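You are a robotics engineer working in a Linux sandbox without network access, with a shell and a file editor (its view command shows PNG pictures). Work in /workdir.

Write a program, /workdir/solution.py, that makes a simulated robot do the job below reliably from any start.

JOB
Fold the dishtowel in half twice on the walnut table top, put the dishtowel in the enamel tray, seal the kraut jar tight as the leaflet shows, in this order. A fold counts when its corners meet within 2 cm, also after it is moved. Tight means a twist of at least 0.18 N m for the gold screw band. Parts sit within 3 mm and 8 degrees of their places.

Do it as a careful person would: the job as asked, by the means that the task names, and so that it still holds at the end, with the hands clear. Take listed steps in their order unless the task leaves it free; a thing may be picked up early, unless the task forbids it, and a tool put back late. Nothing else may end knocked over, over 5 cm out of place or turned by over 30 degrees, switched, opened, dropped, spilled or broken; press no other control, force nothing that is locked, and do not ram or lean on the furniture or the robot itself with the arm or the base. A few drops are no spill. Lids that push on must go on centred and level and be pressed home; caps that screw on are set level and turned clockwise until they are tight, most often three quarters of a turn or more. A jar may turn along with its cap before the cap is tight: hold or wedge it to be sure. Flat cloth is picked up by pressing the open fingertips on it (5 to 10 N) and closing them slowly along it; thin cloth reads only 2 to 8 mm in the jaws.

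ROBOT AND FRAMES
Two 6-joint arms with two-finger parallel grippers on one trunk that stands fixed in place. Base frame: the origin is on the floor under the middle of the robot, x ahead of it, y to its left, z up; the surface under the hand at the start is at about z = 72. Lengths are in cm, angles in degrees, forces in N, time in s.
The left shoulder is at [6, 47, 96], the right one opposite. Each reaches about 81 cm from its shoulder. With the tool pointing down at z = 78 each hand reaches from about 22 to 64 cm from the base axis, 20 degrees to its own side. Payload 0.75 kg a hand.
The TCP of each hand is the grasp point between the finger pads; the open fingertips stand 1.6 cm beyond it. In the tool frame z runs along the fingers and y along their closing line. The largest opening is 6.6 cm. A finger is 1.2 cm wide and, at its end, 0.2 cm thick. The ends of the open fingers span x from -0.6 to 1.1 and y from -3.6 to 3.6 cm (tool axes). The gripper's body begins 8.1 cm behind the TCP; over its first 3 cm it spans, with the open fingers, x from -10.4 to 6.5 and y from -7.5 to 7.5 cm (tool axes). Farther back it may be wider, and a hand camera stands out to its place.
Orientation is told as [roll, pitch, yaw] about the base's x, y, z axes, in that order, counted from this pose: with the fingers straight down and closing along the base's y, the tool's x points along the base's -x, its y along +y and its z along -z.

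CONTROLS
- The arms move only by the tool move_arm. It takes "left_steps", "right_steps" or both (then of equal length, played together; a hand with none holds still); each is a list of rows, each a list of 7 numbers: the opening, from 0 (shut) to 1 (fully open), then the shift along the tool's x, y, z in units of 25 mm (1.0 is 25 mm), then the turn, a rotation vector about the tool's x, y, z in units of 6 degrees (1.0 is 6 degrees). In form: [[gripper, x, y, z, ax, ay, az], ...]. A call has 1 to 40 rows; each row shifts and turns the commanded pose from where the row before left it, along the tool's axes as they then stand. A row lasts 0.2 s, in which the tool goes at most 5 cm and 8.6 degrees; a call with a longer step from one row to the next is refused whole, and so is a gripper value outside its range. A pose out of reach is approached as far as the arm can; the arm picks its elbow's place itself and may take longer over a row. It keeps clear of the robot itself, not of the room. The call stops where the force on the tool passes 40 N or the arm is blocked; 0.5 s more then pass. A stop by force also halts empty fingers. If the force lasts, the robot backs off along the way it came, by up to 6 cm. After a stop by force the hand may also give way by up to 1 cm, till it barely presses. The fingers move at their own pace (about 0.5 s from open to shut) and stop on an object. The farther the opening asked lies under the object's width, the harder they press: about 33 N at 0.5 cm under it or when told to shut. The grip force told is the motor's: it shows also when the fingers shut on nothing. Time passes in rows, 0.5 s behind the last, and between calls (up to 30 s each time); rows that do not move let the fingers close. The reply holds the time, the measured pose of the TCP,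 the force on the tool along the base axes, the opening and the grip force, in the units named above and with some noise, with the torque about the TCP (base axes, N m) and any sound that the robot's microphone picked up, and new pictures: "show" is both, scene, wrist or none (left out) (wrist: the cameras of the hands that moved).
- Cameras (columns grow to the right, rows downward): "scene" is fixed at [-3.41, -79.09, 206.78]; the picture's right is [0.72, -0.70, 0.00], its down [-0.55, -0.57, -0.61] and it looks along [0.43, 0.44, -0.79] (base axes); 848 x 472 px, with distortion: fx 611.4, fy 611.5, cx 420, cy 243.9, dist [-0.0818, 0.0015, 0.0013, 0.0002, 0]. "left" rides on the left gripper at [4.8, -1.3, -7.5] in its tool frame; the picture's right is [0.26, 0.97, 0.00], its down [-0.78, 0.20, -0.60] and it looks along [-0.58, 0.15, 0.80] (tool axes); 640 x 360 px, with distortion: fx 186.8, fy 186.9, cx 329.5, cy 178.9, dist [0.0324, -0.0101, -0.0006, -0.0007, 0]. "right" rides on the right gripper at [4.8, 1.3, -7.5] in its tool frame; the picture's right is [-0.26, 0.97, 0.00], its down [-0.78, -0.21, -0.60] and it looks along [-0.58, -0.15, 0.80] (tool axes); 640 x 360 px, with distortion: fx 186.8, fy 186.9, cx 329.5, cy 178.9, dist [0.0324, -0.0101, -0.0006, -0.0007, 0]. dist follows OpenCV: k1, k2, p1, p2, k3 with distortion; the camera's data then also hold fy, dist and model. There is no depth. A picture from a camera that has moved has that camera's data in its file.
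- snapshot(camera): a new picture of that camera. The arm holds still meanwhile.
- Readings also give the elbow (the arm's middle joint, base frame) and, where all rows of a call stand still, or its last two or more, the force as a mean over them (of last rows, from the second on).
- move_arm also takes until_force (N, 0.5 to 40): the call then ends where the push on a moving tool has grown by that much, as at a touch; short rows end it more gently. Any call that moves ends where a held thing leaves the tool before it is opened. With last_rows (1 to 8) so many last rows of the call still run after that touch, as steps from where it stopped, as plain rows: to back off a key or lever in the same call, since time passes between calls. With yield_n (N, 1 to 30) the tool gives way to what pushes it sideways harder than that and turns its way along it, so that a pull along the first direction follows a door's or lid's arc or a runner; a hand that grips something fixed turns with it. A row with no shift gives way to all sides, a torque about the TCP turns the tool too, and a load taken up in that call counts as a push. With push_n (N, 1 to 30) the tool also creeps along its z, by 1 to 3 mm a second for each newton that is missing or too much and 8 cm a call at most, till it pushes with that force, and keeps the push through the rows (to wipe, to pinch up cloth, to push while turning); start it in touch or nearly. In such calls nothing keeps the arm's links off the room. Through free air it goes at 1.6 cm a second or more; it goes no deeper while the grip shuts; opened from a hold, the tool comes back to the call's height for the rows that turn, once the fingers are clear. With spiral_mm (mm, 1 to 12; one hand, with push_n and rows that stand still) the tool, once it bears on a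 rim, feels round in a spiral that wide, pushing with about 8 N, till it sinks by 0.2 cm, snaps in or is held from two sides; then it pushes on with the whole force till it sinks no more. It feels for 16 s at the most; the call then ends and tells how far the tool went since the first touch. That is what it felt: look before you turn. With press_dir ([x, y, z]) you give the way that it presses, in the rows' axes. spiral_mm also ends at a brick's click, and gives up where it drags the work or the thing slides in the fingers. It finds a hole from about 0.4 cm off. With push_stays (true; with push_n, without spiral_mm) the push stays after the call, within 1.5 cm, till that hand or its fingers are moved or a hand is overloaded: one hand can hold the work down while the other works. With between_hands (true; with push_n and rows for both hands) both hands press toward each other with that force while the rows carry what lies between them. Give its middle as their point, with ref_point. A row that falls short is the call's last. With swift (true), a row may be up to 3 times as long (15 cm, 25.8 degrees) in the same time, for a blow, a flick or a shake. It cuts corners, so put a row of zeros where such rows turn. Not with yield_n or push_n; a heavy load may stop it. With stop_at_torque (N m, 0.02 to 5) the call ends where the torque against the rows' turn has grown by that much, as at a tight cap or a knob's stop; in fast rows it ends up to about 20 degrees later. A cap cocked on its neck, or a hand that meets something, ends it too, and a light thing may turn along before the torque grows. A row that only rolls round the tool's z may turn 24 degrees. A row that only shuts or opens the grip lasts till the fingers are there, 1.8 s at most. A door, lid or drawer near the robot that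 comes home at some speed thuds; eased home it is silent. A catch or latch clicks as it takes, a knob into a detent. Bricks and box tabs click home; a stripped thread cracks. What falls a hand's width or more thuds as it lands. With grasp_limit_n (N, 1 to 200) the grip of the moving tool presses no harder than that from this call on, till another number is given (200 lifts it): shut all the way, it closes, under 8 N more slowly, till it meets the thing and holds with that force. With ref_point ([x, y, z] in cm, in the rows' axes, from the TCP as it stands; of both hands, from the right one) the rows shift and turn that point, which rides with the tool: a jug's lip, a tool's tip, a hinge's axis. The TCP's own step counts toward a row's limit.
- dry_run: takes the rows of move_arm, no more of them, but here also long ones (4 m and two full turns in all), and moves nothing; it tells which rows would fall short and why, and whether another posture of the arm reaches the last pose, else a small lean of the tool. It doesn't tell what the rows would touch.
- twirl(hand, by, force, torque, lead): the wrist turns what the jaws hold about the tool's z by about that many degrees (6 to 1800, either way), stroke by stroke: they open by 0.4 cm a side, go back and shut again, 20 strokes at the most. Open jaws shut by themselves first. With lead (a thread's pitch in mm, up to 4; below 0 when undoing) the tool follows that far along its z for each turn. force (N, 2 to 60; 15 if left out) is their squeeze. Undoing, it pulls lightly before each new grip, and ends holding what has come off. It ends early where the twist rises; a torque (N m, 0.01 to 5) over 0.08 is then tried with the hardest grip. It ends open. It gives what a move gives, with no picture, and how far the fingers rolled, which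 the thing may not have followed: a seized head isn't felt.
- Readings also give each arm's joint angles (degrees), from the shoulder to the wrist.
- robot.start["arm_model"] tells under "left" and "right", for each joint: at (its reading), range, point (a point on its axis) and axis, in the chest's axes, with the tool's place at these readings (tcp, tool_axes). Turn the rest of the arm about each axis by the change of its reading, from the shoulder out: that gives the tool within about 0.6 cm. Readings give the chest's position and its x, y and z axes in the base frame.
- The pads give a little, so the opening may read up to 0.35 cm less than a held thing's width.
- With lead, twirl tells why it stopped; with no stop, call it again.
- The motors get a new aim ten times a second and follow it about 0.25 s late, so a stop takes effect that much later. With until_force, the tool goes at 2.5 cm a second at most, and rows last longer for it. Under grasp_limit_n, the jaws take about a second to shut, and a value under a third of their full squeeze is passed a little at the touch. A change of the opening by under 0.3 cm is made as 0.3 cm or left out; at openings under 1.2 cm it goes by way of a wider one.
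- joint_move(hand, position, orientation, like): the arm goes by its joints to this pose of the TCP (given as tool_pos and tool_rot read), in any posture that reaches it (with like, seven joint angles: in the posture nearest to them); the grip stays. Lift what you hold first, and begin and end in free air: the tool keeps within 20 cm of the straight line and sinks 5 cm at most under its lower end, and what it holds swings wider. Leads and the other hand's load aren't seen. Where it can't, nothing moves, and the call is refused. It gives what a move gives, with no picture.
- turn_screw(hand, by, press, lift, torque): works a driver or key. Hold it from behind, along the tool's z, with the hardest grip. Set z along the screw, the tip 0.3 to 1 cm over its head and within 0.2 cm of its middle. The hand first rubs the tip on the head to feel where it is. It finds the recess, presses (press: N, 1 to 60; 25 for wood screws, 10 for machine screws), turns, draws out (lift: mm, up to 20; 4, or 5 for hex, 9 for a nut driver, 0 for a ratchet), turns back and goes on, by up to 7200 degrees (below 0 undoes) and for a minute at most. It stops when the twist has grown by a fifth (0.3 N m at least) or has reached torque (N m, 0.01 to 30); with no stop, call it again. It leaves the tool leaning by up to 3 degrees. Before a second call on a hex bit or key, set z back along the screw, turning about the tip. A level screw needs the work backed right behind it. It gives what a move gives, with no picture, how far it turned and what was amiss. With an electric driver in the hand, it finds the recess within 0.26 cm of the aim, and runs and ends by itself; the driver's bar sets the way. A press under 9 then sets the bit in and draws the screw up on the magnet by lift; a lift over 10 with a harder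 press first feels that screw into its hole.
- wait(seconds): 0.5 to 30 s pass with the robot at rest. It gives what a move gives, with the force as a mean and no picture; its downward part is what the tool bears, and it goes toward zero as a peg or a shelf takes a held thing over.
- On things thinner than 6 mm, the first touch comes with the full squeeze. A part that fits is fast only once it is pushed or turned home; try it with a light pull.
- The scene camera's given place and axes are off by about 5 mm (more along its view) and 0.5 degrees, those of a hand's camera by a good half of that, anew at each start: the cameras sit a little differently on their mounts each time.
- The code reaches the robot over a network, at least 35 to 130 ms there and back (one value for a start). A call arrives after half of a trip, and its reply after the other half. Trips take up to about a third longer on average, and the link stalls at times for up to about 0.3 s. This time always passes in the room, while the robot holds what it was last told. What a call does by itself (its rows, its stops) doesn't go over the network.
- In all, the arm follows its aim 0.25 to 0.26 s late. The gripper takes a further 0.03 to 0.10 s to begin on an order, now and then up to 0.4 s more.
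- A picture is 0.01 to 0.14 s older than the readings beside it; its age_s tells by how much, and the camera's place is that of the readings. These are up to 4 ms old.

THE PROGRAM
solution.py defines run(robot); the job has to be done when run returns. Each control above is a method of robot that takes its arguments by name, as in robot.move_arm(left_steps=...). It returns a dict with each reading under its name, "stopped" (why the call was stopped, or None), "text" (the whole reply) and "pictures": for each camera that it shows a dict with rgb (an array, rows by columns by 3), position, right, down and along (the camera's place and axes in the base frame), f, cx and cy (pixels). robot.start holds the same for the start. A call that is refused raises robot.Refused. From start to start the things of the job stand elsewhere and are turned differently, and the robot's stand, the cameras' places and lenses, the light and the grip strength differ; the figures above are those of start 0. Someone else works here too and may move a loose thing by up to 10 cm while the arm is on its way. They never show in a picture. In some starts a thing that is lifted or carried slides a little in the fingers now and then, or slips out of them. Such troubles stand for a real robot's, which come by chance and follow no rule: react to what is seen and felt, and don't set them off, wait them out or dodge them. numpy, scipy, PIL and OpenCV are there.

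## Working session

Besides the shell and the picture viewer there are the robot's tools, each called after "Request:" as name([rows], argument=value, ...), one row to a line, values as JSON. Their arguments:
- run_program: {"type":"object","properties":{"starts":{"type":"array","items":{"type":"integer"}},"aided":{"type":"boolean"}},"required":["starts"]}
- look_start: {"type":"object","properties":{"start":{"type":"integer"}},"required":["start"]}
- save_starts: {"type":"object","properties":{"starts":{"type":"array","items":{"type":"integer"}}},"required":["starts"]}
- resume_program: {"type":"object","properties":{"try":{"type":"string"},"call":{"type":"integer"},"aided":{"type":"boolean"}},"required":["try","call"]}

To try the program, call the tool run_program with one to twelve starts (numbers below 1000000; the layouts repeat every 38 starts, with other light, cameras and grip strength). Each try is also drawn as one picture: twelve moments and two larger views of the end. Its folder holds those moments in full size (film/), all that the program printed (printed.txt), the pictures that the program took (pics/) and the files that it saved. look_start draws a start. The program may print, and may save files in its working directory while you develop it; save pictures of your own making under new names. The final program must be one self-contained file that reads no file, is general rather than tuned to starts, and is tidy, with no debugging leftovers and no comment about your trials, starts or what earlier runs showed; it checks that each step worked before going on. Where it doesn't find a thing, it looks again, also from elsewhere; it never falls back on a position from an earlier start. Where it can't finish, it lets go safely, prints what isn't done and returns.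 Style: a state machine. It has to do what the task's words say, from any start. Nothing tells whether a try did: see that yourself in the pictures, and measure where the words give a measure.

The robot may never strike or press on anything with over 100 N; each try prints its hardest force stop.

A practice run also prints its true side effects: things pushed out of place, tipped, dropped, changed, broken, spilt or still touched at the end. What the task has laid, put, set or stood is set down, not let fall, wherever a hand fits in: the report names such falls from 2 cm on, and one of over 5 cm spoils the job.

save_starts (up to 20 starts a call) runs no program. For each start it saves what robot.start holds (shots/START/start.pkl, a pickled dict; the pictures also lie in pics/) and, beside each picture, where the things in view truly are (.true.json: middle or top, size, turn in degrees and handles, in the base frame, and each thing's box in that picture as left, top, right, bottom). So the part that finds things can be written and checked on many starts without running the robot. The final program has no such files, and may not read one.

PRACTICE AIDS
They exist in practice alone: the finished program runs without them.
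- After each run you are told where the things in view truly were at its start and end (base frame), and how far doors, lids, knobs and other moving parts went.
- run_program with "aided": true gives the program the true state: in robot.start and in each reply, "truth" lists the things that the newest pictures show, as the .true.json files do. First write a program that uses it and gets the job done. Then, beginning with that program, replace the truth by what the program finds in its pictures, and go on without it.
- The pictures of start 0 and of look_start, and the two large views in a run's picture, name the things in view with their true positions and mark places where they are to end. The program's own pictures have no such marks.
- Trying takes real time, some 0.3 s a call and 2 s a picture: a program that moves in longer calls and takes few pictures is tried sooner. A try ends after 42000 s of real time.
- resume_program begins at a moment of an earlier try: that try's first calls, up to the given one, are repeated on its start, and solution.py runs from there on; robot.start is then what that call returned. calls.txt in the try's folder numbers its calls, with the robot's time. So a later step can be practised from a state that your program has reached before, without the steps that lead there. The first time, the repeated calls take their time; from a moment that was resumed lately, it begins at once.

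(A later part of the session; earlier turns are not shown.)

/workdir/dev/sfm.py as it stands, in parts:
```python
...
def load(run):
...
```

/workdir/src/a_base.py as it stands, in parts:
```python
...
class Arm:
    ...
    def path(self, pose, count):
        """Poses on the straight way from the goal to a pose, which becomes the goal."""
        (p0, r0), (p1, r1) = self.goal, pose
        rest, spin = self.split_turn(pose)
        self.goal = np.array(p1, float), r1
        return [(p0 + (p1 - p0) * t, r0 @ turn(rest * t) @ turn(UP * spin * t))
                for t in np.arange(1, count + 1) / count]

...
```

```bash
cd /workdir && cat src/a_base.py
```

```text
"""Fold a dishtowel twice, lay it in the tray, and seal the kraut jar with its airlock lid.

Lengths are in cm and angles in degrees. A pose is a pair (position, axes as columns).
"""
import cv2
import numpy as np
from scipy import ndimage, optimize, sparse

X, Y, UP = np.eye(3)
TABLE = 72.0
FINGER = 1.6        # from the TCP to the fingertips
JAWS = 6.6          # largest opening
JOINTS = [0, 1, 3, 4, 5, 6]
POINTING_DOWN = np.diag([-1.0, 1.0, -1.0])


class Trouble(Exception):
    """A step did not work."""


# ---------------------------------------------------------------- geometry

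def norm(v):
    return np.linalg.norm(v, axis=-1)


def unit(v):
    v = np.asarray(v, float)
    return v / np.maximum(norm(v), 1e-12)[..., None]


def turn(vector):
    """Rotation matrix of a rotation vector."""
    return cv2.Rodrigues(np.radians(np.asarray(vector, float)))[0]


def turn_of(matrix):
    """Rotation vector of a rotation matrix."""
    half = (matrix - matrix.T)[[2, 0, 1], [1, 2, 0]] / 2
    cosine = (np.trace(matrix) - 1) / 2
    if cosine < -0.99:
        return np.degrees(cv2.Rodrigues(np.ascontiguousarray(matrix))[0].ravel())
    return unit(half) * np.degrees(np.arctan2(norm(half), cosine))


def angle(a, b):
    return np.degrees(np.arccos(np.clip(np.sum(unit(a) * unit(b), -1), -1, 1)))


def swing(a, b):
    """The smallest rotation that takes direction a to direction b."""
    return turn(unit(np.cross(a, b)) * angle(a, b))


def bearing(v):
    return np.degrees(np.arctan2(v[1], v[0]))


def toward(heading):
    return turn(UP * heading) @ X


def wrap(degrees, period=360):
    return (degrees + period / 2) % period - period / 2


def at_height(point, z):
    return np.array([point[0], point[1], z], float)


def tool_axes(heading, tilt=0.0, roll=0.0):
    """Fingers down with the camera behind them, then tipped forward along the heading."""
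    return turn(UP * heading) @ turn(-Y * tilt) @ turn(X * roll) @ POINTING_DOWN


def cross_matrix(v):
    return np.cross(np.eye(3), v[..., None, :])


# ---------------------------------------------------------------- arms

class Arm:
    """Kinematics of one arm, with its calibration and an estimate of its joints' friction.

    A joint moves only once its command leads it by more than its friction holds. The lead
    needed is the middle of that dead band plus or minus its half width; both are tracked.
    """

    STIFFNESS = np.array([300.0, 300, 300, 60, 60, 60])     # N cm per degree
    HALF_BAND = np.array([0.16, 0.0, 0.45, 0.18, 0.25, 0.16])
    FINE_GAIN = np.array([4.0, 22, 6, 2, 2.5, 1.5])         # lead per degree still to go

    def __init__(self, name, reading):
        self.name = name
        model = reading["arm_model"][name]
        chest = np.round(reading["chest position"], 1)
        self.home = np.array(model["at"])[JOINTS]
        self.limits = np.array(model["range"])[JOINTS]
        self.pivots = np.array(model["point"])[JOINTS] + chest
        self.hinges = unit(np.array(model["axis"])[JOINTS])
        self.tool = np.array(model["tcp"]) + chest, turn(turn_of(np.array(model["tool_axes"]).T))
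        self.shoulder = self.pivots[1]
        self.hand = np.sign(self.hinges[0, 2])          # the arms are mirror images
        self.wrist_length = norm(self.tool[0] - self.pivots[4])
        self.span = norm(self.pivots[2] - self.shoulder) + norm(self.pivots[4] - self.pivots[2])
        self.offsets, self.sag = np.zeros(6), np.zeros(6)
        self.band = np.zeros((6, 2))
        self.band_doubt = np.tile(np.diag([0.5, 0.04]) ** 2, (6, 1, 1))
        self.read(reading)
        self.opening = self.width
        self.forget_command()
        camera = reading["pictures"][name]
        position, axes = self.command
        self.mount = (axes.T @ (camera["position"] - position), axes.T @ camera_axes(camera))

    def forward(self, q):
        """Tool pose and Jacobian (per degree) for joint angles q."""
        axes, shift, hinges, pivots = np.eye(3), np.zeros(3), [], []
        for hinge, pivot, change in zip(self.hinges, self.pivots, q - self.home):
            hinges.append(axes @ hinge)
            pivots.append(axes @ pivot + shift)
            step = turn(hinge * change)
            shift = shift + axes @ (pivot - step @ pivot)
            axes = axes @ step
        position, hinges = axes @ self.tool[0] + shift, np.array(hinges)
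        levers = np.radians(np.cross(hinges, position - np.array(pivots)))
        return position, axes @ self.tool[1], np.vstack([levers.T, hinges.T])

    def inverse(self, position, axes, q):
        for _ in range(60):
            p, r, jacobian = self.forward(q)
            error = np.r_[position - p, turn_of(axes @ r.T)]
            if np.abs(error).max() < 1e-3:
                break
            step = np.linalg.solve(jacobian.T @ jacobian + 1e-5 * np.eye(6), jacobian.T @ error)
            q = q + step * min(1, 15 / np.abs(step).max())
        return q

    def levers(self, q):
        """Lever of the hand's weight about each joint."""
        _, axes, jacobian = self.forward(q)
        return -np.degrees(jacobian[2]) + np.cross(jacobian[3:].T, 11 * axes[:, 2])[:, 2]

    def true_pose(self, q):
        return self.forward(q + self.offsets + self.sag * self.levers(q))[:2]

    def joints_for(self, position, axes, near=None):
        """Joint readings at which the tool truly has this pose."""
        if near is None:
            near = np.array([0.0, 15, 90, 0, 70, 0])
            near[0] = self.hand * bearing(position - self.wrist_length * axes[:, 2] - self.shoulder)
            upright = swing(axes[:, 2], -UP) @ axes
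            near[5] = wrap(near[0] - self.hand * bearing(-upright[:, 0]))
        q = self.inverse(position, axes, near + self.offsets) - self.offsets
        return q - self.sag * self.levers(q)

    def reaches(self, position, axes, spare=1.5):
        if norm(position - self.wrist_length * axes[:, 2] - self.shoulder) > self.span - spare:
            return False
        q = self.joints_for(position, axes)
        return bool(np.all((q > self.limits[:, 0] + 4) & (q < self.limits[:, 1] - 4))
                    and norm(self.true_pose(q)[0] - position) < 0.1)

    @property
    def pose(self):
        return self.true_pose(self.q)

    def camera_pose(self, q):
        position, axes = self.true_pose(q)
        return position + axes @ self.mount[0], axes @ self.mount[1]

    def read(self, reading):
        """Take the joint angles, refined by the tool's pose, whose position has finer digits."""
        roll, pitch, yaw = reading[self.name + "_tool_rot"]
        q = np.array(reading[self.name + "_joint angles"])[JOINTS]
        position, axes, jacobian = self.forward(q)
        error = np.r_[reading[self.name + "_tool_pos"] - position, turn_of(tool_axes(yaw, -pitch, roll) @ axes.T)]
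        weighted = jacobian.T * [25, 25, 25, 1, 1, 1]
        self.q = q + np.linalg.solve(weighted @ jacobian + np.eye(6), weighted @ error)
        self.width = reading[self.name + "_gripper_width"]
        self.force = np.array(reading.get(self.name + "_mean force", reading[self.name + "_wrist_force"]))
        self.torque = np.array(reading[self.name + "_wrist_torque"])

    def forget_command(self):
        """The robot has made the measured pose its commanded one."""
        self.aim = self.q.copy()
        self.command = self.forward(self.aim)[:2]
        self.goal, self.push = self.pose, np.zeros(3)
        self.band[:, 0] = 0
        self.band_doubt[:, 0, :] = self.band_doubt[:, :, 0] = 0
        self.band_doubt[:, 0, 0] = 0.3 ** 2

    def dead_band(self, q):
        load = max(self.levers(q)[1], 10)
        middle = self.band[:, 0] + [0, 0.4 - 0.026 * load, 0.05, 0, -0.05, 0]
        half = self.band[:, 1] + self.HALF_BAND + [0, 0.026 * load, 0, 0, 0, 0]
        return middle, np.maximum(half, 0.03)

    def learn_friction(self, before):
        """Kalman update of the dead bands after a move through free air."""
        middle, half = self.dead_band(self.q)
        travel = min(norm(self.q - before), 40)
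        self.band_doubt += np.diag([0.04 + 0.008 * travel, 0.001 * travel]) ** 2
        for j in np.flatnonzero(np.abs(self.stroke) > 0.25):
            row = np.array([1, np.sign(self.stroke[j])])
            surprise = self.farthest[j] - self.q[j] - row[1] * half[j] - middle[j]
            gain = self.band_doubt[j] @ row / (row @ self.band_doubt[j] @ row + 0.08 ** 2)
            self.band[j] += gain * surprise
            self.band_doubt[j] -= np.outer(gain, row @ self.band_doubt[j])
        self.band[:, 0] += 0.5 * (np.abs(self.stroke) <= 0.25) * np.clip(self.wanted - self.q, -0.15, 0.15)

    def error(self):
        """How far the fingers are from their goal."""
        (p0, r0), (p1, r1) = self.pose, self.goal
        return norm(p1 - p0) + 2 * np.radians(norm(turn_of(r0.T @ r1)))

    def split_turn(self, pose):
        """The turn from the goal to a pose, as a swing and a spin that the wrist's range allows."""
        whole, spin = self.goal[1].T @ pose[1], 0.0
        if norm(turn_of(whole)) > 45:
            spin = self.hand * (self.joints_for(*pose)[5] - self.joints_for(*self.goal)[5])
        return turn_of(whole @ turn(-UP * spin)), spin

    def turn_to(self, pose):
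        rest, spin = self.split_turn(pose)
        return norm(rest + UP * spin)

    def path(self, pose, count):
        """Poses on the straight way from the goal to a pose, which becomes the goal."""
        (p0, r0), (p1, r1) = self.goal, pose
        rest, spin = self.split_turn(pose)
        self.goal = np.array(p1, float), r1
        return [(p0 + (p1 - p0) * t, r0 @ turn(rest * t) @ turn(UP * spin * t))
                for t in np.arange(1, count + 1) / count]

    def row_toward(self, aim, opening):
        """The longest allowed row toward these joint angles."""
        self.aim = aim
        position, axes, _ = self.forward(aim)
        shift = self.command[1].T @ (position - self.command[0])
        spin = turn_of(self.command[1].T @ axes)
        share = 1 / max(1, norm(shift) / 4.9, norm(spin) / 8.5)
        self.arrived = share == 1
        self.command = self.command[0] + self.command[1] @ shift * share, self.command[1] @ turn(spin * share)
        return [float(np.clip(opening / JAWS, 0, 1)), *(shift * share / 2.5).tolist(), *(spin * share / 6).tolist()]

    def rows(self, poses, openings, pushes):
        """Rows that lead each joint by its friction, and by what makes the tool push as asked."""
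        rows, q = [], self.q
        self.wanted, self.stroke = self.q, np.zeros(6)
        for pose, opening, push in zip(poses, openings, pushes):
            q = self.joints_for(*pose, q)
            step = q - self.wanted
            self.stroke = np.where(step * self.stroke < -1e-4, 0, self.stroke) + step
            self.wanted = q
            middle, half = self.dead_band(q)
            lead = middle + half * np.tanh(self.FINE_GAIN * self.stroke / half)
            lead += np.degrees(self.forward(q)[2][:3].T @ push) / self.STIFFNESS
            rows.append(self.row_toward(q + lead, opening))
        while not self.arrived:
            rows.append(self.row_toward(self.aim, self.opening))
        self.farthest = self.aim
        return rows

    def resting_row(self):
        """A row that takes the lead off the joints, which would else creep on."""
        return self.row_toward(self.wanted + self.dead_band(self.wanted)[0], self.opening)
```

```bash
cd /workdir && cat src/b_view.py src/c_rig.py dev/harness.py
```

```text
# ---------------------------------------------------------------- pictures and calibration

def camera_axes(picture):
    u, _, vt = np.linalg.svd(np.array([picture["right"], picture["down"], picture["along"]]).T)
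    return u @ vt


class View:
    """A picture with the true pose of its camera."""

    def __init__(self, picture, arm=None):
        self.rgb = np.ascontiguousarray(picture["rgb"])
        self.size = np.array(self.rgb.shape[1::-1])
        self.lens = np.array([[picture["f"], 0, picture["cx"]],
                              [0, picture.get("fy", picture["f"]), picture["cy"]], [0, 0, 1.0]])
        self.distortion = np.array(picture.get("dist", np.zeros(5)), float)
        self.eye, self.axes = np.array(picture["position"], float), camera_axes(picture)
        self.arm = arm
        if arm:
            self.q, self.width = arm.q.copy(), arm.width
            self.locate()

    def locate(self):
        self.tool = self.arm.true_pose(self.q)
        self.eye, self.axes = self.arm.camera_pose(self.q)

    def project(self, points):
        local = (points - self.eye) @ self.axes
        depth = np.maximum(local[..., 2], 1e-3)
        x, y = local[..., 0] / depth, local[..., 1] / depth
        k1, k2, p1, p2, k3 = self.distortion
        r = np.minimum(x * x + y * y, 5.0)
        radial = 1 + r * (k1 + r * (k2 + r * k3))
        bent = np.stack([x * radial + 2 * p1 * x * y + p2 * (r + 2 * x * x),
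                         y * radial + 2 * p2 * x * y + p1 * (r + 2 * y * y)], -1)
        return bent * np.diag(self.lens)[:2] + self.lens[:2, 2]

    def rays(self, pixels):
        pixels = np.asarray(pixels, float)
        flat = cv2.undistortPointsIter(pixels.reshape(-1, 1, 2), self.lens, self.distortion,
                                       None, None, (3, 20, 1e-6)).reshape(pixels.shape)
        return unit(np.concatenate([flat, np.ones_like(flat[..., :1])], -1) @ self.axes.T)

    def on_plane(self, pixels, z):
        rays = self.rays(pixels)
        return self.eye + rays * (z - self.eye[2]) / np.minimum(rays[..., 2:], -1e-3)

    def inside(self, pixels, margin=2):
        return np.all((pixels > margin) & (pixels < self.size - 1 - margin), -1)

    def sample(self, pixels, image=None):
        image = (self.rgb if image is None else image).astype(np.float32)
        grid = pixels.astype(np.float32).reshape(len(pixels), -1, 2)
        values = cv2.remap(image, grid, None, cv2.INTER_LINEAR, borderMode=cv2.BORDER_REPLICATE)
        return values.reshape(pixels.shape[:-1] + image.shape[2:])


def feature_tracks(views):
    """Features seen in three or more views, as arrays of view, feature, ray in camera axes and colour."""
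    sift = cv2.SIFT_create(1500, 3, 0.012, 15)
    pixels, looks, rays = [], [], []
    for view in views:
        grey = (255 * (cv2.cvtColor(view.rgb, cv2.COLOR_RGB2GRAY) / 255) ** 0.6).astype(np.uint8)
        keys, look = sift.detectAndCompute(grey, None)
        pixels.append(np.array([key.pt for key in keys]) - 0.25)
        looks.append(np.sqrt(look / look.sum(1, keepdims=True)))
        rays.append(view.rays(pixels[-1]))
    local = [ray @ view.axes for ray, view in zip(rays, views)]
    first = np.cumsum([0] + [len(p) for p in pixels])
    links = []
    for a, b in zip(*np.tril_indices(len(views), -1)):
        if views[a].axes[:, 2] @ views[b].axes[:, 2] < 0.3:
            continue
        likeness = looks[a] @ looks[b].T
        i, j = np.arange(len(likeness)), likeness.argmax(1)
        best, keep = likeness[i, j], likeness.argmax(0)[j] == i
        likeness[i, j] = 0
        keep &= 1 - best < 0.7 * (1 - likeness.max(1))
        keep &= norm(pixels[a] - pixels[b][j]) > 3
        epipolar = np.cross(rays[a], unit(views[b].eye - views[a].eye))
        keep &= np.abs(np.sum(unit(epipolar) * rays[b][j], 1)) < 0.2
        i, j = i[keep], j[keep]
        if len(i) < 14:
            continue
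        _, agree = cv2.findEssentialMat(local[a][i, :2] / local[a][i, 2:], local[b][j, :2] / local[b][j, 2:],
                                        np.eye(3), cv2.RANSAC, 0.999, 0.005)
        if agree is not None and np.count_nonzero(agree) >= 12:
            links.append(np.c_[i + first[a], j + first[b]][agree.ravel() > 0])
    if not links:
        raise Trouble("the hand cameras see nothing to calibrate on")
    graph = sparse.coo_matrix((np.ones(sum(map(len, links))), tuple(np.vstack(links).T)), (first[-1],) * 2)
    label = sparse.csgraph.connected_components(graph, directed=False)[1]
    keep = np.bincount(label)[label] >= 3
    seen_in = np.repeat(np.arange(len(views)), np.diff(first))
    colours = np.vstack([view.sample(p, cv2.blur(view.rgb, (5, 5))) for view, p in zip(views, pixels)])
    return seen_in[keep], np.unique(label[keep], return_inverse=True)[1], np.vstack(local)[keep], colours[keep]


def calibrate(arms, views):
    """Fit joint offsets, sag and camera mounts by bundle adjustment; returns the share of features that agree."""
    seen_in, feature, local, colours = feature_tracks(views)
    mounts = [arm.mount for arm in arms]
    expected = np.tile(np.r_[np.zeros(12), 0.003, 0.002, 0.03], len(arms))
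    spread = np.tile(np.r_[1, 1, 1, 2.5, 2.5, 2.5, [0.35] * 6, 0.001, 0.001, 0.01], len(arms))

    def cameras(values):
        for arm, mount, v in zip(arms, mounts, values.reshape(len(arms), -1)):
            arm.offsets, arm.sag = v[:6], np.array([0, v[12], v[13], v[14], v[14], 0])
            arm.mount = mount[0] + v[6:9], turn(v[9:12]) @ mount[1]
        poses = [view.arm.camera_pose(view.q) for view in views]
        return np.array([p[0] for p in poses]), np.array([p[1] for p in poses])

    def summed(terms, index):
        total = np.zeros((index.max() + 1,) + terms.shape[1:])
        np.add.at(total, index, terms)
        return total

    red, green, blue = summed(colours, feature).T
    wood, cloth = (red > 1.2 * green) & (red < 2.2 * green) & (green < 1.5 * blue), green > 1.6 * red
    values = expected.copy()
    eyes, axes = cameras(values)
    rays = np.einsum("nij,nj->ni", axes[seen_in], local)
    across = np.eye(3) * 1.0003 - rays[:, :, None] * rays[:, None]
    points = np.linalg.solve(summed(across, feature),
                             summed(across @ (eyes[seen_in] + 60 * rays)[..., None], feature))[..., 0]
    for step in range(45):
        if step % 5 == 0:
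            moves = []
            for nudge in np.eye(len(values)) * 1e-3:
                e, a = cameras(values + nudge)
                moves.append(np.c_[e - eyes, np.radians([turn_of(r) for r in a @ axes.transpose(0, 2, 1)])])
            moves = np.stack(moves, -1) / 1e-3
        rays = np.einsum("nij,nj->ni", axes[seen_in], local)
        reach = points[feature] - eyes[seen_in]
        miss = unit(reach) - rays
        scale = max(0.002, 0.06 * 0.87 ** step)
        weight = (1 / (1 + (norm(miss) / scale) ** 2) ** 2 / 0.004 ** 2)[:, None, None]
        by_point = (np.eye(3) - unit(reach)[:, :, None] * unit(reach)[:, None]) / norm(reach)[:, None, None]
        by_value = np.concatenate([-by_point, cross_matrix(rays)], 2) @ moves[seen_in]
        normal = summed(weight * by_point @ by_point, feature)
        normal += np.eye(3) / (0.3 * norm(points - eyes.mean(0)))[:, None, None] ** 2
        pull = summed(weight * by_point @ miss[..., None], feature)
        if step >= 25:
            height = points[:, 2] - TABLE - 0.2 * cloth
            on_table = (wood | cloth) / 0.1 ** 2 / (1 + (height / max(0.15, 0.6 * 0.9 ** (step - 25))) ** 2) ** 2
            normal[:, 2, 2] += on_table
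            pull[:, 2, 0] += on_table * height
        coupling, inverse = summed(weight * by_point @ by_value, feature), np.linalg.inv(normal)
        weighted, eliminated = (weight * by_value).reshape(-1, len(values)), (inverse @ coupling)
        system = (weighted.T @ by_value.reshape(weighted.shape) + np.diag(spread ** -2.0)
                  - coupling.reshape(-1, len(values)).T @ eliminated.reshape(-1, len(values)))
        slope = (weighted.T @ miss.ravel() + (values - expected) / spread ** 2
                 - eliminated.reshape(-1, len(values)).T @ pull.ravel())
        change = -np.linalg.solve(system, slope)
        points -= (inverse @ pull)[..., 0] + eliminated @ change
        values = values + change
        eyes, axes = cameras(values)
    for view in views:
        view.locate()
    calibrate.debug = values, points, np.linalg.inv(system), len(miss) #DEV
    return np.mean(norm(miss) < 0.004)


# ---------------------------------------------------------------- moving

class Rig:
    """The robot, moved in true poses."""

    def __init__(self, robot):
        self.robot = robot
        self.left, self.right = self.arms = [Arm(name, robot.start) for name in ("left", "right")]
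        self.stopped = None

    def call(self, control, **arguments):
        reply = getattr(self.robot, control)(**arguments)
        if "left_tool_pos" in reply:
            for arm in self.arms:
                arm.read(reply)
        return reply

    def look(self, arm):
        return View(self.call("snapshot", camera=arm.name)["pictures"][arm.name], arm)

    def move(self, plans, speed=14.0, free=True, still=0, **options):
        """Lead each arm in plans through its list of poses, all in step. Returns the reply.

        A pose may carry two more items: the opening to arrive with, and the force to push with.
        With free set the hands are taken to touch nothing, so that their lag tells of friction.
        """
        tracks = {arm: ([], [], []) for arm in plans}
        for stage in zip(*plans.values()):
            count = int(max(1, *(max(np.ceil(norm(way[0] - arm.goal[0]) / (0.2 * speed)),
                                     np.ceil(arm.turn_to(way[:2]) / min(6.5, 0.5 * speed + 1)))
                                 for arm, way in zip(plans, stage))))
            for arm, way in zip(plans, stage):
                opening = arm.opening if len(way) < 3 or way[2] is None else way[2]
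                push = way[3] if len(way) > 3 else np.zeros(3)
                poses, openings, pushes = tracks[arm]
                poses.extend(arm.path(way[:2], count))
                openings.extend(np.linspace(arm.opening, opening, count + 1)[1:])
                pushes.extend(np.linspace(arm.push, push, count + 1)[1:])
                arm.opening, arm.push = opening, push
        before = {arm: arm.q for arm in plans}
        rows = {arm: arm.rows(*track) for arm, track in tracks.items()}
        total = max(map(len, rows.values())) + still
        for arm, listed in rows.items():
            listed.extend([[listed[-1][0]] + [0] * 6] * (total - len(listed)))
            if free and still:
                listed.append(arm.resting_row())
        total += bool(free and still)
        show = options.pop("show", None)
        for part in np.array_split(np.arange(total), -(-total // 40)):
            if show and part[-1] == total - 1:
                options["show"] = show
            steps = {arm.name + "_steps": [listed[i] for i in part] for arm, listed in rows.items()}
            reply = self.call("move_arm", **steps, **options)
            self.stopped = reply["stopped"] or next((key for key in reply if "out of reach" in key), None)
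            if self.stopped:
                break
        for arm in plans:
            if self.stopped:
                arm.forget_command()
            elif free:
                arm.learn_friction(before[arm])
        return reply

    def grip(self, arms, *openings, **options):
        """Take the fingers through these openings while the hands stay as they are."""
        for arm in arms:
            arm.opening = openings[-1]
        rows = [[float(opening / JAWS)] + [0] * 6 for opening in openings]
        reply = self.call("move_arm", **{arm.name + "_steps": rows for arm in arms}, **options)
        self.stopped = reply["stopped"]
        if self.stopped:
            for arm in arms:
                arm.forget_command()
        return reply

    def settle(self, arms, within=0.05, tries=6):
        """Correct the hands until they are at their goals. Returns the largest error left."""
        for attempt in range(tries + 1):
            errors = [arm.error() for arm in arms]
            off = [arm for arm, error in zip(arms, errors) if error > within]
            if not off or attempt == tries:
                return max(errors)
            self.move({arm: [arm.goal] for arm in off}, still=1)


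CALIBRATION_POSES = [       # of the left hand: x, y, z, heading, tilt, roll
    (33, 16, 98, -25, 15, 0), (38, 15, 91, -40, 15, 10), (46, 16, 89, -50, 5, -10), (48, 20, 90, -10, 5, -14),
    (42, 22, 95, 0, 25, 0), (32, 24, 91, 15, 10, 14), (29, 34, 97, 5, 28, 0), (32, 42, 90, -15, 5, -14),
    (38, 48, 96, -30, 25, 8), (48, 46, 90, -65, 8, 14), (52, 38, 92, -40, 15, -8), (46, 36, 102, -5, 25, 0),
    (44, 32, 90, 35, 5, 0), (38, 28, 100, -20, 5, 0),
]


def survey(rig):
    """Take both hand cameras round the table and return their views."""
    views = []
    for x, y, z, heading, tilt, roll in CALIBRATION_POSES:
        reply = rig.move({arm: [(np.array([x, side * y, z]), tool_axes(side * heading, tilt, side * roll), JAWS)]
                          for arm, side in ((rig.left, 1), (rig.right, -1))}, still=1, show="wrist")
        views += [View(reply["pictures"][arm.name], arm) for arm in rig.arms if arm.name in reply["pictures"]]
    return views


# ================================================================ DEV HARNESS
import os, pickle, time, traceback
np.set_printoptions(precision=2, suppress=True, linewidth=200)
START = int(os.getcwd().split("start")[-1].split("_")[0]) if "start" in os.getcwd() else -1
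LOGF = open('log.txt', 'w') if START >= 0 else None
class Tap:
    def __init__(s, r): s.r = r; s.start = r.start; s.Refused = r.Refused; s.log = [('start', {}, r.start, None)]; s.last = r.start; s.T = {}; s.rig = None; s.up(r.start)
    def up(s, r):
        for t in r.get('truth') or []: s.T[t['name']] = t
    def __getattr__(s, n):
        def f(**k):
            r = getattr(s.r, n)(**k); s.up(r)
            s.log.append((n, k, r, [(a.aim.copy(), a.goal, a.band.copy()) for a in s.rig.arms] if s.rig else None))
            if 'time_s' in r: s.last = r
            if r.get('stopped'): log('   STOP', r['stopped'][:150])
            for key in r:
                if 'out of reach' in key: log('   SHORT', key[:10], str(r[key])[:200])
            return r
        return f
TAP = None
def log(*a):
    if LOGF: print(f"[{len(TAP.log)-1} t{TAP.last['time_s']:.0f}]" if TAP else '', *a, file=LOGF, flush=True)
def cached_calibration(rig, force=False):
    f = f'/workdir/dev/cal/{START}.pkl'
    if os.path.exists(f) and not force:
        for a, c in zip(rig.arms, pickle.load(open(f, 'rb'))): a.offsets, a.sag, a.mount = c
        views = None
    else:
        views = survey(rig); t = time.time(); s = calibrate(rig.arms, views); v, pts, cov, n = calibrate.debug
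        log('calibrated', n, s, time.time() - t, v[:12], v[15:27], np.sqrt(np.diag(cov))[:12])
        pickle.dump([(a.offsets, a.sag, a.mount) for a in rig.arms], open(f, 'wb'))
    for a in rig.arms: a.goal = a.pose
    return views
def run(robot):
    global TAP
    TAP = Tap(robot)
    try: experiment(TAP)
    except Exception: log(traceback.format_exc()); print(traceback.format_exc()[-400:])
    finally: pickle.dump(TAP.log, open('log.pkl', 'wb'))
def new_rig(tap):
    tap.rig = Rig(tap); return tap.rig
```

```bash
cd /workdir && cat dev/cl.py dev/x6.py dev/lg.sh dev/cm.py dev/src.py
```

```text
import itertools
def corners(): return np.array(TAP.T['dishtowel']['own_corners'])
def cl(tag,rig,arms=None): log(tag,' '.join(f"{a.name[0]}{a.pose[0].round(1).tolist()} w{a.width} Fz{a.force[2]:.0f}" for a in arms or rig.arms),'|',corners().tolist(),TAP.T['dishtowel']['top_z'])
def tip_pose(tip,axes):
    low=max(-0.6*-axes[2,0],1.1*-axes[2,0])
    return tip+UP*low-FINGER*axes[:,2],axes
def body_clear(pose):
    pts=np.array([[6.5,1.5,-6],[6.5,-1.5,-6],[6.5,1.5,-9],[6.5,-1.5,-9]]+[[x,y,z] for x in(-2.6,2.6) for y in(-7.5,7.5) for z in(-8.1,-11)]+[[3,0,-20],[-3,0,-20]])@pose[1].T+pose[0]
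    return np.all((pts[:,0]>18.5)|(pts[:,2]>85))
def can(a,pose): return body_clear(pose) and a.reaches(*pose)
def pinch(rig,jobs,w0=6.,F=9,base=.2,n=4,show='both',lift=3.,hover=6,tries=2):
    """jobs: arm -> (point, axes)"""
    way=lambda a,lift=0.,push=0.,w=None:(*tip_pose(at_height(jobs[a][0],TABLE+base+lift),jobs[a][1]),w,-UP*push)
    rig.move({a:[way(a,max(hover,min(a.goal[0][2]-TABLE-2,12)),0,w0),way(a,min(hover,3.))] for a in jobs},still=1)
    rig.settle(list(jobs),.2,2); todo=list(jobs)
    for k in range(tries):
        rig.move({a:[way(a),way(a,0,F+5*k)] for a in todo},speed=5,free=False,still=1); cl('press',rig,jobs)
        rig.grip(todo,*np.linspace(w0,0,n+1)[1:],0)
        if rig.stopped: rig.grip(todo,0,0)
        rig.move({a:[way(a),way(a,1.2)] for a in todo},speed=6,free=False,still=1)
        todo=[a for a in jobs if a.width<.1]
        if not todo: break
        log('missed',[a.name for a in todo]); rig.grip(todo,w0)
    rig.move({a:[way(a,lift)] for a in jobs},speed=6,free=False,show=show); cl('lift',rig,jobs)
    return not todo
def release(rig,arms,w=3.,up=14,d=np.zeros(3)):
    rig.grip(arms,w/2,w)
    rig.move({a:[(a.goal[0]+UP*1.5+d*1.5,a.goal[1]),(a.goal[0]+UP*4+d*2,a.goal[1]),(a.goal[0]+UP*up+d*2,a.goal[1],JAWS)] for a in arms},speed=10,show='both')
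def spread():
    C=corners(); return np.round([norm((C[i]-C[j])[:2]) for i in range(4) for j in range(i)],1)
def lay_path(p,d,h,last=.8): return [at_height(p+d*x,TABLE+z) for x,z in [(-h-7,h+1.2),(-h-1,h-1.8),(-h+3,h-4.5),(-2,3),(0,last)]]
def frame():
    C=corners(); C=C[np.argsort(-C[:,1])]; l=C[:2][np.argsort(C[:2,0])]; r=C[2:][np.argsort(C[2:,0])]
    v=unit((l-r).mean(0)*[1,1,0]); return l,r,np.cross(v,UP),v
def lay_poses(grips,end,dphi,d,h,roll,last):
    Rz=turn(UP*dphi); r=np.cross(UP,d)*np.sign(d[0])
    rolls=np.array([1,1,.8,.2,0] if d[0]<0 else [0,0,.2,.9,1])*roll
    return {a:[tip_pose(p+Rz@o,turn(-r*t)@Rz@A) for p,t in zip(lay_path(end,d,h,last),rolls)] for a,(o,A) in grips.items()}
def hang_and_lay(rig,grips,mid,plan,dphi,d,end,h,show='scene'):
    up=at_height(mid,TABLE+h+2); top=lay_path(end,d,h)[0]+UP*.8
    rig.move({a:[tip_pose(up-UP*3+o,B)] for a,(o,B) in grips.items()},speed=10,free=False)
    rig.move({a:[tip_pose(up+(top-up)*t*t+turn(UP*dphi*t)@o,turn(UP*dphi*t)@B) for t in(.1,.25,.4,.55,.7)[:1+int(abs(dphi)/20)]]+[(plan[a][0][0]+UP*.8,plan[a][0][1])] for a,(o,B) in grips.items()},speed=10,still=3,show='both',free=False); cl('high',rig)
    rig.move({a:plan[a][:3] for a in grips},speed=8,show=show,free=False); cl('mid',rig)
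    rig.move({a:plan[a][3:] for a in grips},speed=8,show=show,free=False); cl('laid',rig)
def fold1(rig,w0=6.,F=10,inset=5,taut=.4):
    L,R=rig.arms; l,r,u,v=frame(); hd=bearing(u); H={L:hd-90,R:hd+90}
    M={L:l.mean(0)-v*inset,R:r.mean(0)+v*inset}; h=15.9-w0/2; c=(M[L]+M[R])/2
    dphi=(-12 if c[1]<-7 else 0)-hd; d=-turn(UP*dphi)@u; end=np.array([max(29.5,c[0]-16.5),c[1]-(1.5 if c[1]<-7 else 0),0])
    grips={}
    for a in M:
        o=(M[a]-c)*[1,1,0]; o+=unit(o)*taut
        for t,roll in sorted(itertools.product(range(0,50,5),(15,)),key=sum):
            A=tool_axes(H[a],t)
            if can(a,tip_pose(M[a],A)) and can(a,tip_pose(M[a]+UP*(h+2),A)) and all(can(a,w) for w in lay_poses({a:(o,A)},end,dphi,d,h,roll,.8)[a]): break
        else: raise Trouble('no reach')
        log('lean',a.name,t); grips[a]=o,A
    if not pinch(rig,{a:(M[a],grips[a][1]) for a in M},w0,F,show='scene'): return
    hang_and_lay(rig,grips,c,lay_poses(grips,end,dphi,d,h,15,.8),dphi,d,end,h)
    release(rig,rig.arms); cl('end1',rig); log(spread())
    return end
def carry_plan(grips,u,h,turns,want):
    opts=[]
    for dphi,sg,ex,ey,roll in itertools.product(turns,(1,-1),np.arange(28,52,2.),np.arange(-24,16,2.),(0,15,30)):
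        r=turn(UP*dphi)@u; d=np.cross(UP,r)*sg; end=np.array([ex,ey,0])
        box=np.array([end+d*a+r*b for a in(2,-h-4) for b in(-7.5,7.5)])
        if box[:,0].min()<want[0]-19 or box[:,1].min()<want[1]-20 or box[:,1].max()>want[1]+19: continue
        opts.append((abs(d[1])*2+roll/15+norm((box.mean(0)-want+[6,6,0])[:2])/10+2*(d[0]>0),dphi,d,end,roll))
    for cost,dphi,d,end,roll in sorted(opts,key=lambda o:o[0]):
        plan=lay_poses(grips,end,dphi,d,h,roll,1.2)
        if all(can(a,plan[a][i]) for i in(0,-1,2) for a in plan):
            log('carry',dphi,d,end,roll); return plan,dphi,d,end
    raise Trouble('no carry plan')
def fold2(rig,kind,F=13,w0=6.3,w1=5.5):
    L,R=rig.arms; l,r,u,v=frame(); c=(l+r).mean(0)/2; crease=c-u*14.3; hd=bearing(u)
    far,near=(L,R) if c[1]>-2 and L.reaches(*tip_pose(crease+u*13,tool_axes(hd))) else (R,L); side=1 if far is L else -1
    P={near:crease+u*2.3,far:crease+u*13}; A={near:tool_axes(hd,28),far:tool_axes(hd,0)}
    log('fold2',kind,far.name,P[near],P[far],[can(a,tip_pose(P[a],A[a])) for a in P])
    at=lambda a,z,w=None,y=0,push=0:(*tip_pose(at_height(P[a]+v*y,TABLE+z),A[a]),w,-UP*push)
    rig.move({a:[at(a,12,w0,14 if a is L else -14),at(a,8,w0)] for a in P},show='both')
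    if kind=='G3':
        rig.move({a:[at(a,3.5)] for a in P})
        if not pinch(rig,{near:(P[near],A[near])},w0,F,base=.4,lift=4,hover=3): return
    elif not pinch(rig,{a:(P[a],A[a]) for a in P},w0,F,base=.4,lift=3): return
    again=[far] if kind=='G1' else [far,near]
    rig.move({a:[at(a,1.3)] for a in ([near] if kind=='G3' else P)},speed=5,free=False)
    rig.grip(again,3,w1,show='both'); cl('opened',rig)
    rig.move({a:[at(a,.4),at(a,.4,push=2)] for a in again},speed=4,free=False,show='both'); rig.grip(again,3.5,1.5,0,0)
    if rig.stopped: rig.grip(again,0,0)
    rig.move({a:[at(a,3)] for a in P},speed=5,free=False,show='both'); cl('regrip',rig)
    h=17.5; mid=(P[near]+P[far])/2; dz=1. if kind=='G1' else 0
    grips={a:((P[a]-mid)*1.05+UP*(dz/2 if a is near else -dz/2),A[a]) for a in P}
    plan,dphi,d,end=carry_plan(grips,u,h,[side*t for t in(90,75,60,45)],np.array(TAP.T0))
    hang_and_lay(rig,grips,mid,plan,dphi,d,end,h)
    release(rig,rig.arms,w=3.5,d=d*(d[0]>0)); cl('end2',rig); log(spread())
    return d,end
def experiment(tap):
    rig=new_rig(tap); cached_calibration(rig); L,R=rig.arms; rig.call('snapshot',camera='scene'); tap.T0=corners().mean(0)
    kind={3:'G1',13:'G1',5:'G1',4:'G2',6:'G2',10:'G2',8:'G3',14:'G3'}[START]
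    if fold1(rig) is None: return
    fold2(rig,kind)
    rig.move({L:[(np.array([30,40,100.]),tool_axes(-45))],R:[(np.array([30,-20,95.]),tool_axes(45,10))]},show='both')
#!/bin/sh
r=$1; from=$2; shift; shift
for s in "$@"; do echo == $s; sed -n "/$from/,\$p" /workdir/runs/${r}_start$s/log.txt | grep -v -e press -e laid | sed -e 's/, /,/g' -e 's/ l\[[^]]*\]//' -e 's/ r\[[^]]*\]//' -e 's/ Fz[-0-9]*//g' -e 's/^\[\([0-9]*\) t[0-9]*\]/\1/' -e 's/\],\[/ ; /g' -e 's/,72\.[12]//g'| cut -c1-170; done
import sys,glob,json,cv2,numpy as np
# cloth montage: cm.py RUNDIR out [scale] : crops scene pictures round the table centre
def crop(f,P=(45,-8,76),r=95):
    j=json.load(open(f[:-4]+'.json')); im=cv2.imread(f)
    j=j.get('camera',j); A=np.array([j['right'],j['down'],j['along']]); l=A@(np.array(P)-np.array(j['position']))
    c=(l[:2]/l[2]*j['f']+[j['cx'],j['cy']]); r=j['f']*32/l[2]
    M=np.array([[160/r,0,160-c[0]*160/r],[0,160/r,160-c[1]*160/r]])
    o=cv2.warpAffine(im,M,(320,320),flags=cv2.INTER_CUBIC); cv2.putText(o,f.split('/')[-3][-7:]+' '+f.split('/')[-1][:3],(3,14),0,.5,(0,255,255),1); return o
if __name__=='__main__':
    fs=[f for d in sys.argv[2:] for f in sorted(glob.glob(d))]
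    ims=[crop(f) if 'scene' in f else cv2.copyMakeBorder(cv2.resize(cv2.imread(f)[::-1,::-1],(320,180),interpolation=cv2.INTER_AREA),70,70,0,0,0) for f in fs]
    n=5; ims+=[ims[0]*0]*(-len(ims)%n)
    cv2.imwrite(sys.argv[1],np.vstack([np.hstack(ims[i:i+n]) for i in range(0,len(ims),n)]))
import glob,pickle,sys,time,os
exec(''.join(open(f).read() for f in sorted(glob.glob('/workdir/src/[a-y]_*.py'))))
np.set_printoptions(precision=2,suppress=True,linewidth=190)
def log(*a): pass
```

View /workdir/start0/pics/000_scene.png

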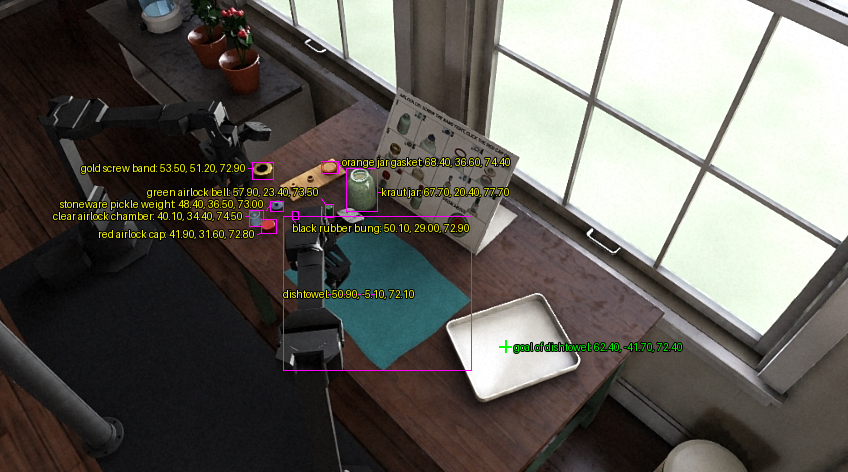

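```bash
cd /workdir && cat ov.txt | head -50; cat ov2.py; ls runs v dev/cal; python - <<'E'
import json
j=json.load(open('shots/3/pics/000_scene.true.json')) if __import__('os').path.exists('shots/3/pics/000_scene.true.json') else None
import glob; print(glob.glob('shots/3/*')+glob.glob('shots/3/pics/*'))
if j: print(json.dumps(j)[:3500])
E
```

```text
--- 0
   dishtowel [50.9, -5.1, 72.1] None None [[35.7, 15.8, 72.1], [35.7, -24.4, 72.1], [65.5, -25.4, 72.1], [65.4, 14.9, 72.1]] 
   walnut table top [64.0, -3.0, 72.0] [119.0, 69.0] -90.0  
   enamel tray [62.4, -41.7, 72.4] [21.0, 26.0] -114.0  
   kraut jar [67.7, 20.4, 77.7] [8.2, 8.2, 11.5] 87.0  [72.0, 83.5]
   stoneware pickle weight [48.4, 36.5, 73.0] [3.6, 3.6, 2.0] -60.0  [72.0, 74.0]
   orange jar gasket [68.4, 36.6, 74.4] [5.1, 5.1, 0.4] -96.0  [74.2, 74.6]
   white airlock lid [50.7, 22.9, 73.0] [5.1, 5.1, 2.0] -70.0  [72.0, 74.0]
   black rubber bung [50.1, 29.0, 72.9] [2.2, 2.2, 1.9] 98.0  [72.0, 73.9]
   clear airlock chamber [40.1, 34.4, 74.5] [3.2, 3.2, 5.1] 155.0  [72.0, 77.1]
   green airlock bell [57.9, 23.4, 73.5] [1.9, 1.9, 3.1] -62.0  [72.0, 75.1]
   gold screw band [53.5, 51.2, 72.9] [5.8, 5.8, 1.9] 62.0  [72.0, 73.9]
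   red airlock cap [41.9, 31.6, 72.8] [3.8, 3.8, 1.6] -80.0  [72.0, 73.6]
--- 1
   dishtowel [50.9, -5.1, 72.1] None None [[35.7, 15.8, 72.1], [35.7, -24.4, 72.1], [65.5, -25.4, 72.1], [65.4, 14.9, 72.1]] 
   walnut table top [64.0, -3.0, 72.0] [119.0, 69.0] -90.0  
   enamel tray [59.1, -40.7, 72.4] [21.0, 26.0] -93.0  
   kraut jar [65.4, 22.3, 77.7] [8.2, 8.2, 11.5] 76.0  [72.0, 83.5]
   stoneware pickle weight [49.2, 18.4, 73.0] [3.6, 3.6, 2.0] -146.0  [72.0, 74.0]
   orange jar gasket [73.1, 33.7, 74.4] [5.1, 5.1, 0.4] -105.0  [74.2, 74.6]
   white airlock lid [41.8, 34.9, 73.0] [5.1, 5.1, 2.0] 100.0  [72.0, 74.0]
   black rubber bung [59.5, 29.5, 72.9] [2.2, 2.2, 1.9] -139.0  [72.0, 73.9]
   clear airlock chamber [34.9, 13.8, 73.7] [3.2, 3.2, 5.1] -112.0  [71.5, 75.8]
   green airlock bell [53.3, 38.0, 73.5] [1.9, 1.9, 3.1] -29.0  [72.0, 75.1]
   gold screw band [36.8, 20.1, 72.9] [5.8, 5.8, 1.9] -94.0  [72.0, 73.9]
   red airlock cap [34.3, 30.8, 72.8] [3.8, 3.8, 1.6] -14.0  [72.0, 73.6]
   airlock parts board [67.3, 35.2, 73.5] [8.0, 19.0, 3.0] -105.0  [72.0, 75.0]
--- 2
   dishtowel [43.9, -9.4, 72.1] None None [[27.8, -27.9, 72.1], [57.4, -30.4, 72.1], [59.4, 9.8, 72.1], [29.8, 12.3, 72.1]] 
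   walnut table top [59.0, -8.0, 72.0] [119.0, 69.0] -90.0  
   enamel tray [50.6, -46.4, 72.4] [21.0, 26.0] -73.0  
   kraut jar [61.9, 19.6, 77.7] [8.2, 8.2, 11.5] -152.0  [72.0, 83.5]
   stoneware pickle weight [36.6, 20.6, 73.0] [3.6, 3.6, 2.0] -141.0  [72.0, 74.0]
   orange jar gasket [62.1, 35.1, 74.4] [5.1, 5.1, 0.4] -114.0  [74.2, 74.6]
   white airlock lid [34.6, 28.0, 73.0] [5.1, 5.1, 2.0] 180.0  [72.0, 74.0]
   black rubber bung [44.6, 16.0, 72.9] [2.2, 2.2, 1.9] -178.0  [72.0, 73.9]
   clear airlock chamber [61.9, 41.9, 74.5] [3.2, 3.2, 5.1] 108.0  [72.0, 77.1]
   green airlock bell [39.9, 37.5, 73.5] [1.9, 1.9, 3.1] 55.0  [72.0, 75.1]
   gold screw band [45.7, 24.5, 72.9] [5.8, 5.8, 1.9] -113.0  [72.0, 73.9]
   red airlock cap [29.9, 17.8, 72.8] [3.8, 3.8, 1.6] -28.0  [72.0, 73.6]
   airlock parts board [56.7, 37.5, 73.5] [8.0, 19.0, 3.0] -114.0  [72.0, 75.0]
--- 3
   dishtowel [45.9, -0.1, 72.1] None None [[30.7, 20.8, 72.1], [30.7, -19.4, 72.1], [60.5, -20.4, 72.1], [60.4, 19.9, 72.1]] 
   walnut table top [59.0, 2.0, 72.0] [119.0, 69.0] -90.0  
   enamel tray [50.7, -34.0, 73.2] [22.0, 27.0, 2.5] -96.0  [72.0, 74.5]
   kraut jar [51.0, 30.5, 77.7] [8.2, 8.2, 11.5] 166.0  [72.0, 83.5]
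   stoneware pickle weight [61.9, 26.5, 73.0] [3.6, 3.6, 2.0] 3.0  [72.0, 74.0]
   orange jar gasket [57.7, 45.5, 74.4] [5.1, 5.1, 0.4] -96.0  [74.2, 74.6]
   white airlock lid [37.8, 30.6, 73.0] [5.1, 5.1, 2.0] 128.0  [72.0, 74.0]
   black rubber bung [65.6, 43.7, 72.9] [2.2, 2.2, 1.9] 84.0  [72.0, 73.9]
import json,cv2,numpy as np,pickle
short={'kraut jar':'jar','stoneware pickle weight':'wt','orange jar gasket':'gsk','white airlock lid':'lid','black rubber bung':'bung','clear airlock chamber':'cham','green airlock bell':'bell','gold screw band':'band','red airlock cap':'cap','airlock parts board':'board','enamel tray':'tray','dishtowel':'towel','walnut table top':'table'}
for s in range(38):
    T={}
    for c in ['scene','left','right']:
        for t in json.load(open(f'shots/{s}/pics/000_{c}.true.json'))['things']:
            T[t['name']]=t
    o=f'{s:2d} '
    for n,k in short.items():
        t=T.get(n)
        if t is None: o+=f'{k}:- '; continue
        c=t.get('centre',t.get('top'))
        o+=f"{k}:{c[0]:.0f},{c[1]:.0f}"+(f"/{t['yaw']:.0f}" if k in('tray','board') else '')+(f"(T{t['tilt']})" if t.get('tilt') else '')+' '
    for n in T:
        if n not in short: o+=' ['+n+']'
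    d=pickle.load(open(f'shots/{s}/start.pkl','rb'))
    p=d['pictures']['scene']
    print(o, 'cam',np.round(p['position']).astype(int),int(p['f']),int(d['pictures']['left']['f']),d['pictures']['left']['rgb'].shape[:2],p['rgb'].shape[:2])
dev/cal:
10.pkl
13.pkl
14.pkl
3.pkl
4.pkl
5.pkl
6.pkl
8.pkl

runs:
003_start19
004_start1
004_start19
004_start3
005_start10
005_start13
005_start14
005_start3
005_start4
005_start5
005_start6
005_start8
006_start14
006_start16
006_start20
006_start3
006_start4
006_start5
007_start14
007_start16
007_start20
007_start3
007_start4
007_start5
008_start14
008_start3
008_start5
009_start14
009_start3
009_start4
009_start5
010_start3
010_start5
011_start5
012_start3
012_start5
013_start10
013_start13
013_start14
013_start3
013_start4
013_start5
013_start6
013_start8
014_start10
014_start13
014_start14
014_start3
014_start4
014_start5
014_start6
014_start8
015_start10
015_start13
015_start14
015_start3
015_start4
015_start5
015_start6
015_start8
016_start3
017_start10
017_start13
017_start14
017_start3
017_start4
017_start5
017_start6
017_start8
018_start10
018_start13
018_start14
018_start3
018_start4
018_start5
018_start6
018_start8
019_start10
019_start13
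019_start14
019_start3
019_start4
019_start5
019_start6
019_start8

v:
a.png
b.png
c.png
ov0.png
ov12.png
ov18.png
ov24.png
ov30.png
ov36.png
ov6.png
['shots/3/start.pkl', 'shots/3/pics', 'shots/3/pics/000_scene.png', 'shots/3/pics/000_left.json', 'shots/3/pics/000_left.png', 'shots/3/pics/000_scene.json', 'shots/3/pics/000_scene.true.json', 'shots/3/pics/000_right.true.json', 'shots/3/pics/000_right.png', 'shots/3/pics/000_left.true.json', 'shots/3/pics/000_right.json']
{"time_s": 0.0, "things": [{"name": "dishtowel", "centre": [45.9, -0.1, 72.1], "corners": [[30.7, 20.8, 72.1], [30.7, -19.4, 72.1], [60.5, -20.4, 72.1], [60.4, 19.9, 72.1]], "top_z": 72.2, "own_corners": [[30.7, 20.8, 72.1], [30.7, -19.4, 72.1], [60.5, -20.4, 72.1], [60.4, 19.9, 72.1]], "lies_open": 1.0, "box": [388, 178, 560, 268]}, {"name": "walnut table top", "top": [59.0, 2.0, 72.0], "size": [119.0, 69.0], "yaw": -90.0}, {"name": "enamel tray", "top": [50.7, -34.0, 72.4], "size": [21.0, 26.0], "yaw": -96.0}, {"name": "kraut jar", "centre": [51.0, 30.5, 77.7], "size": [8.2, 8.2, 11.5], "yaw": 166.0, "tilt": 0, "foot_top_z": [72.0, 83.5], "box": [346, 201, 393, 273]}, {"name": "stoneware pickle weight", "centre": [61.9, 26.5, 73.0], "size": [3.6, 3.6, 2.0], "yaw": 3.0, "tilt": 0, "foot_top_z": [72.0, 74.0], "box": [330, 232, 347, 247]}, {"name": "orange jar gasket", "centre": [57.7, 45.5, 74.4], "size": [5.1, 5.1, 0.4], "yaw": -96.0, "tilt": 0, "foot_top_z": [74.2, 74.6], "box": [271, 269, 302, 285]}, {"name": "white airlock lid", "centre": [37.8, 30.6, 73.0], "size": [5.1, 5.1, 2.0], "yaw": 128.0, "tilt": 0, "foot_top_z": [72.0, 74.0], "box": [419, 268, 448, 286]}, {"name": "black rubber bung", "centre": [65.6, 43.7, 72.9], "size": [2.2, 2.2, 1.9], "yaw": 84.0, "tilt": 0, "foot_top_z": [72.0, 73.9], "box":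 [255, 262, 268, 275]}, {"name": "clear airlock chamber", "centre": [51.9, 51.9, 74.5], "size": [3.2, 3.2, 5.1], "yaw": 129.0, "tilt": 0, "foot_top_z": [72.0, 77.1], "box": [273, 284, 297, 319]}, {"name": "green airlock bell", "centre": [69.7, 31.0, 73.5], "size": [1.9, 1.9, 3.1], "yaw": -70.0, "tilt": 0, "foot_top_z": [72.0, 75.1], "box": [287, 227, 298, 245]}, {"name": "gold screw band", "centre": [33.9, 46.8, 72.9], "size": [5.8, 5.8, 1.9], "yaw": -153.0, "tilt": 0, "foot_top_z": [72.0, 73.9], "box": [383, 315, 424, 348]}, {"name": "red airlock cap", "centre": [29.0, 31.0, 72.8], "size": [3.8, 3.8, 1.6], "yaw": -39.0, "tilt": 0, "foot_top_z": [72.0, 73.6], "box": [466, 282, 491, 303]}, {"name": "airlock parts board", "centre": [51.7, 46.2, 73.5], "size": [8.0, 19.0, 3.0], "yaw": -96.0, "tilt": 0, "foot_top_z": [72.0, 75.0], "box": [256, 272, 372, 332]}, {"name": "enamel tray", "centre": [50.7, -34.0, 73.2], "size": [22.0, 27.0, 2.5], "yaw": -96.0, "tilt": 0, "foot_top_z": [72.0, 74.5], "box": [446, 147, 565, 190]}]}
```

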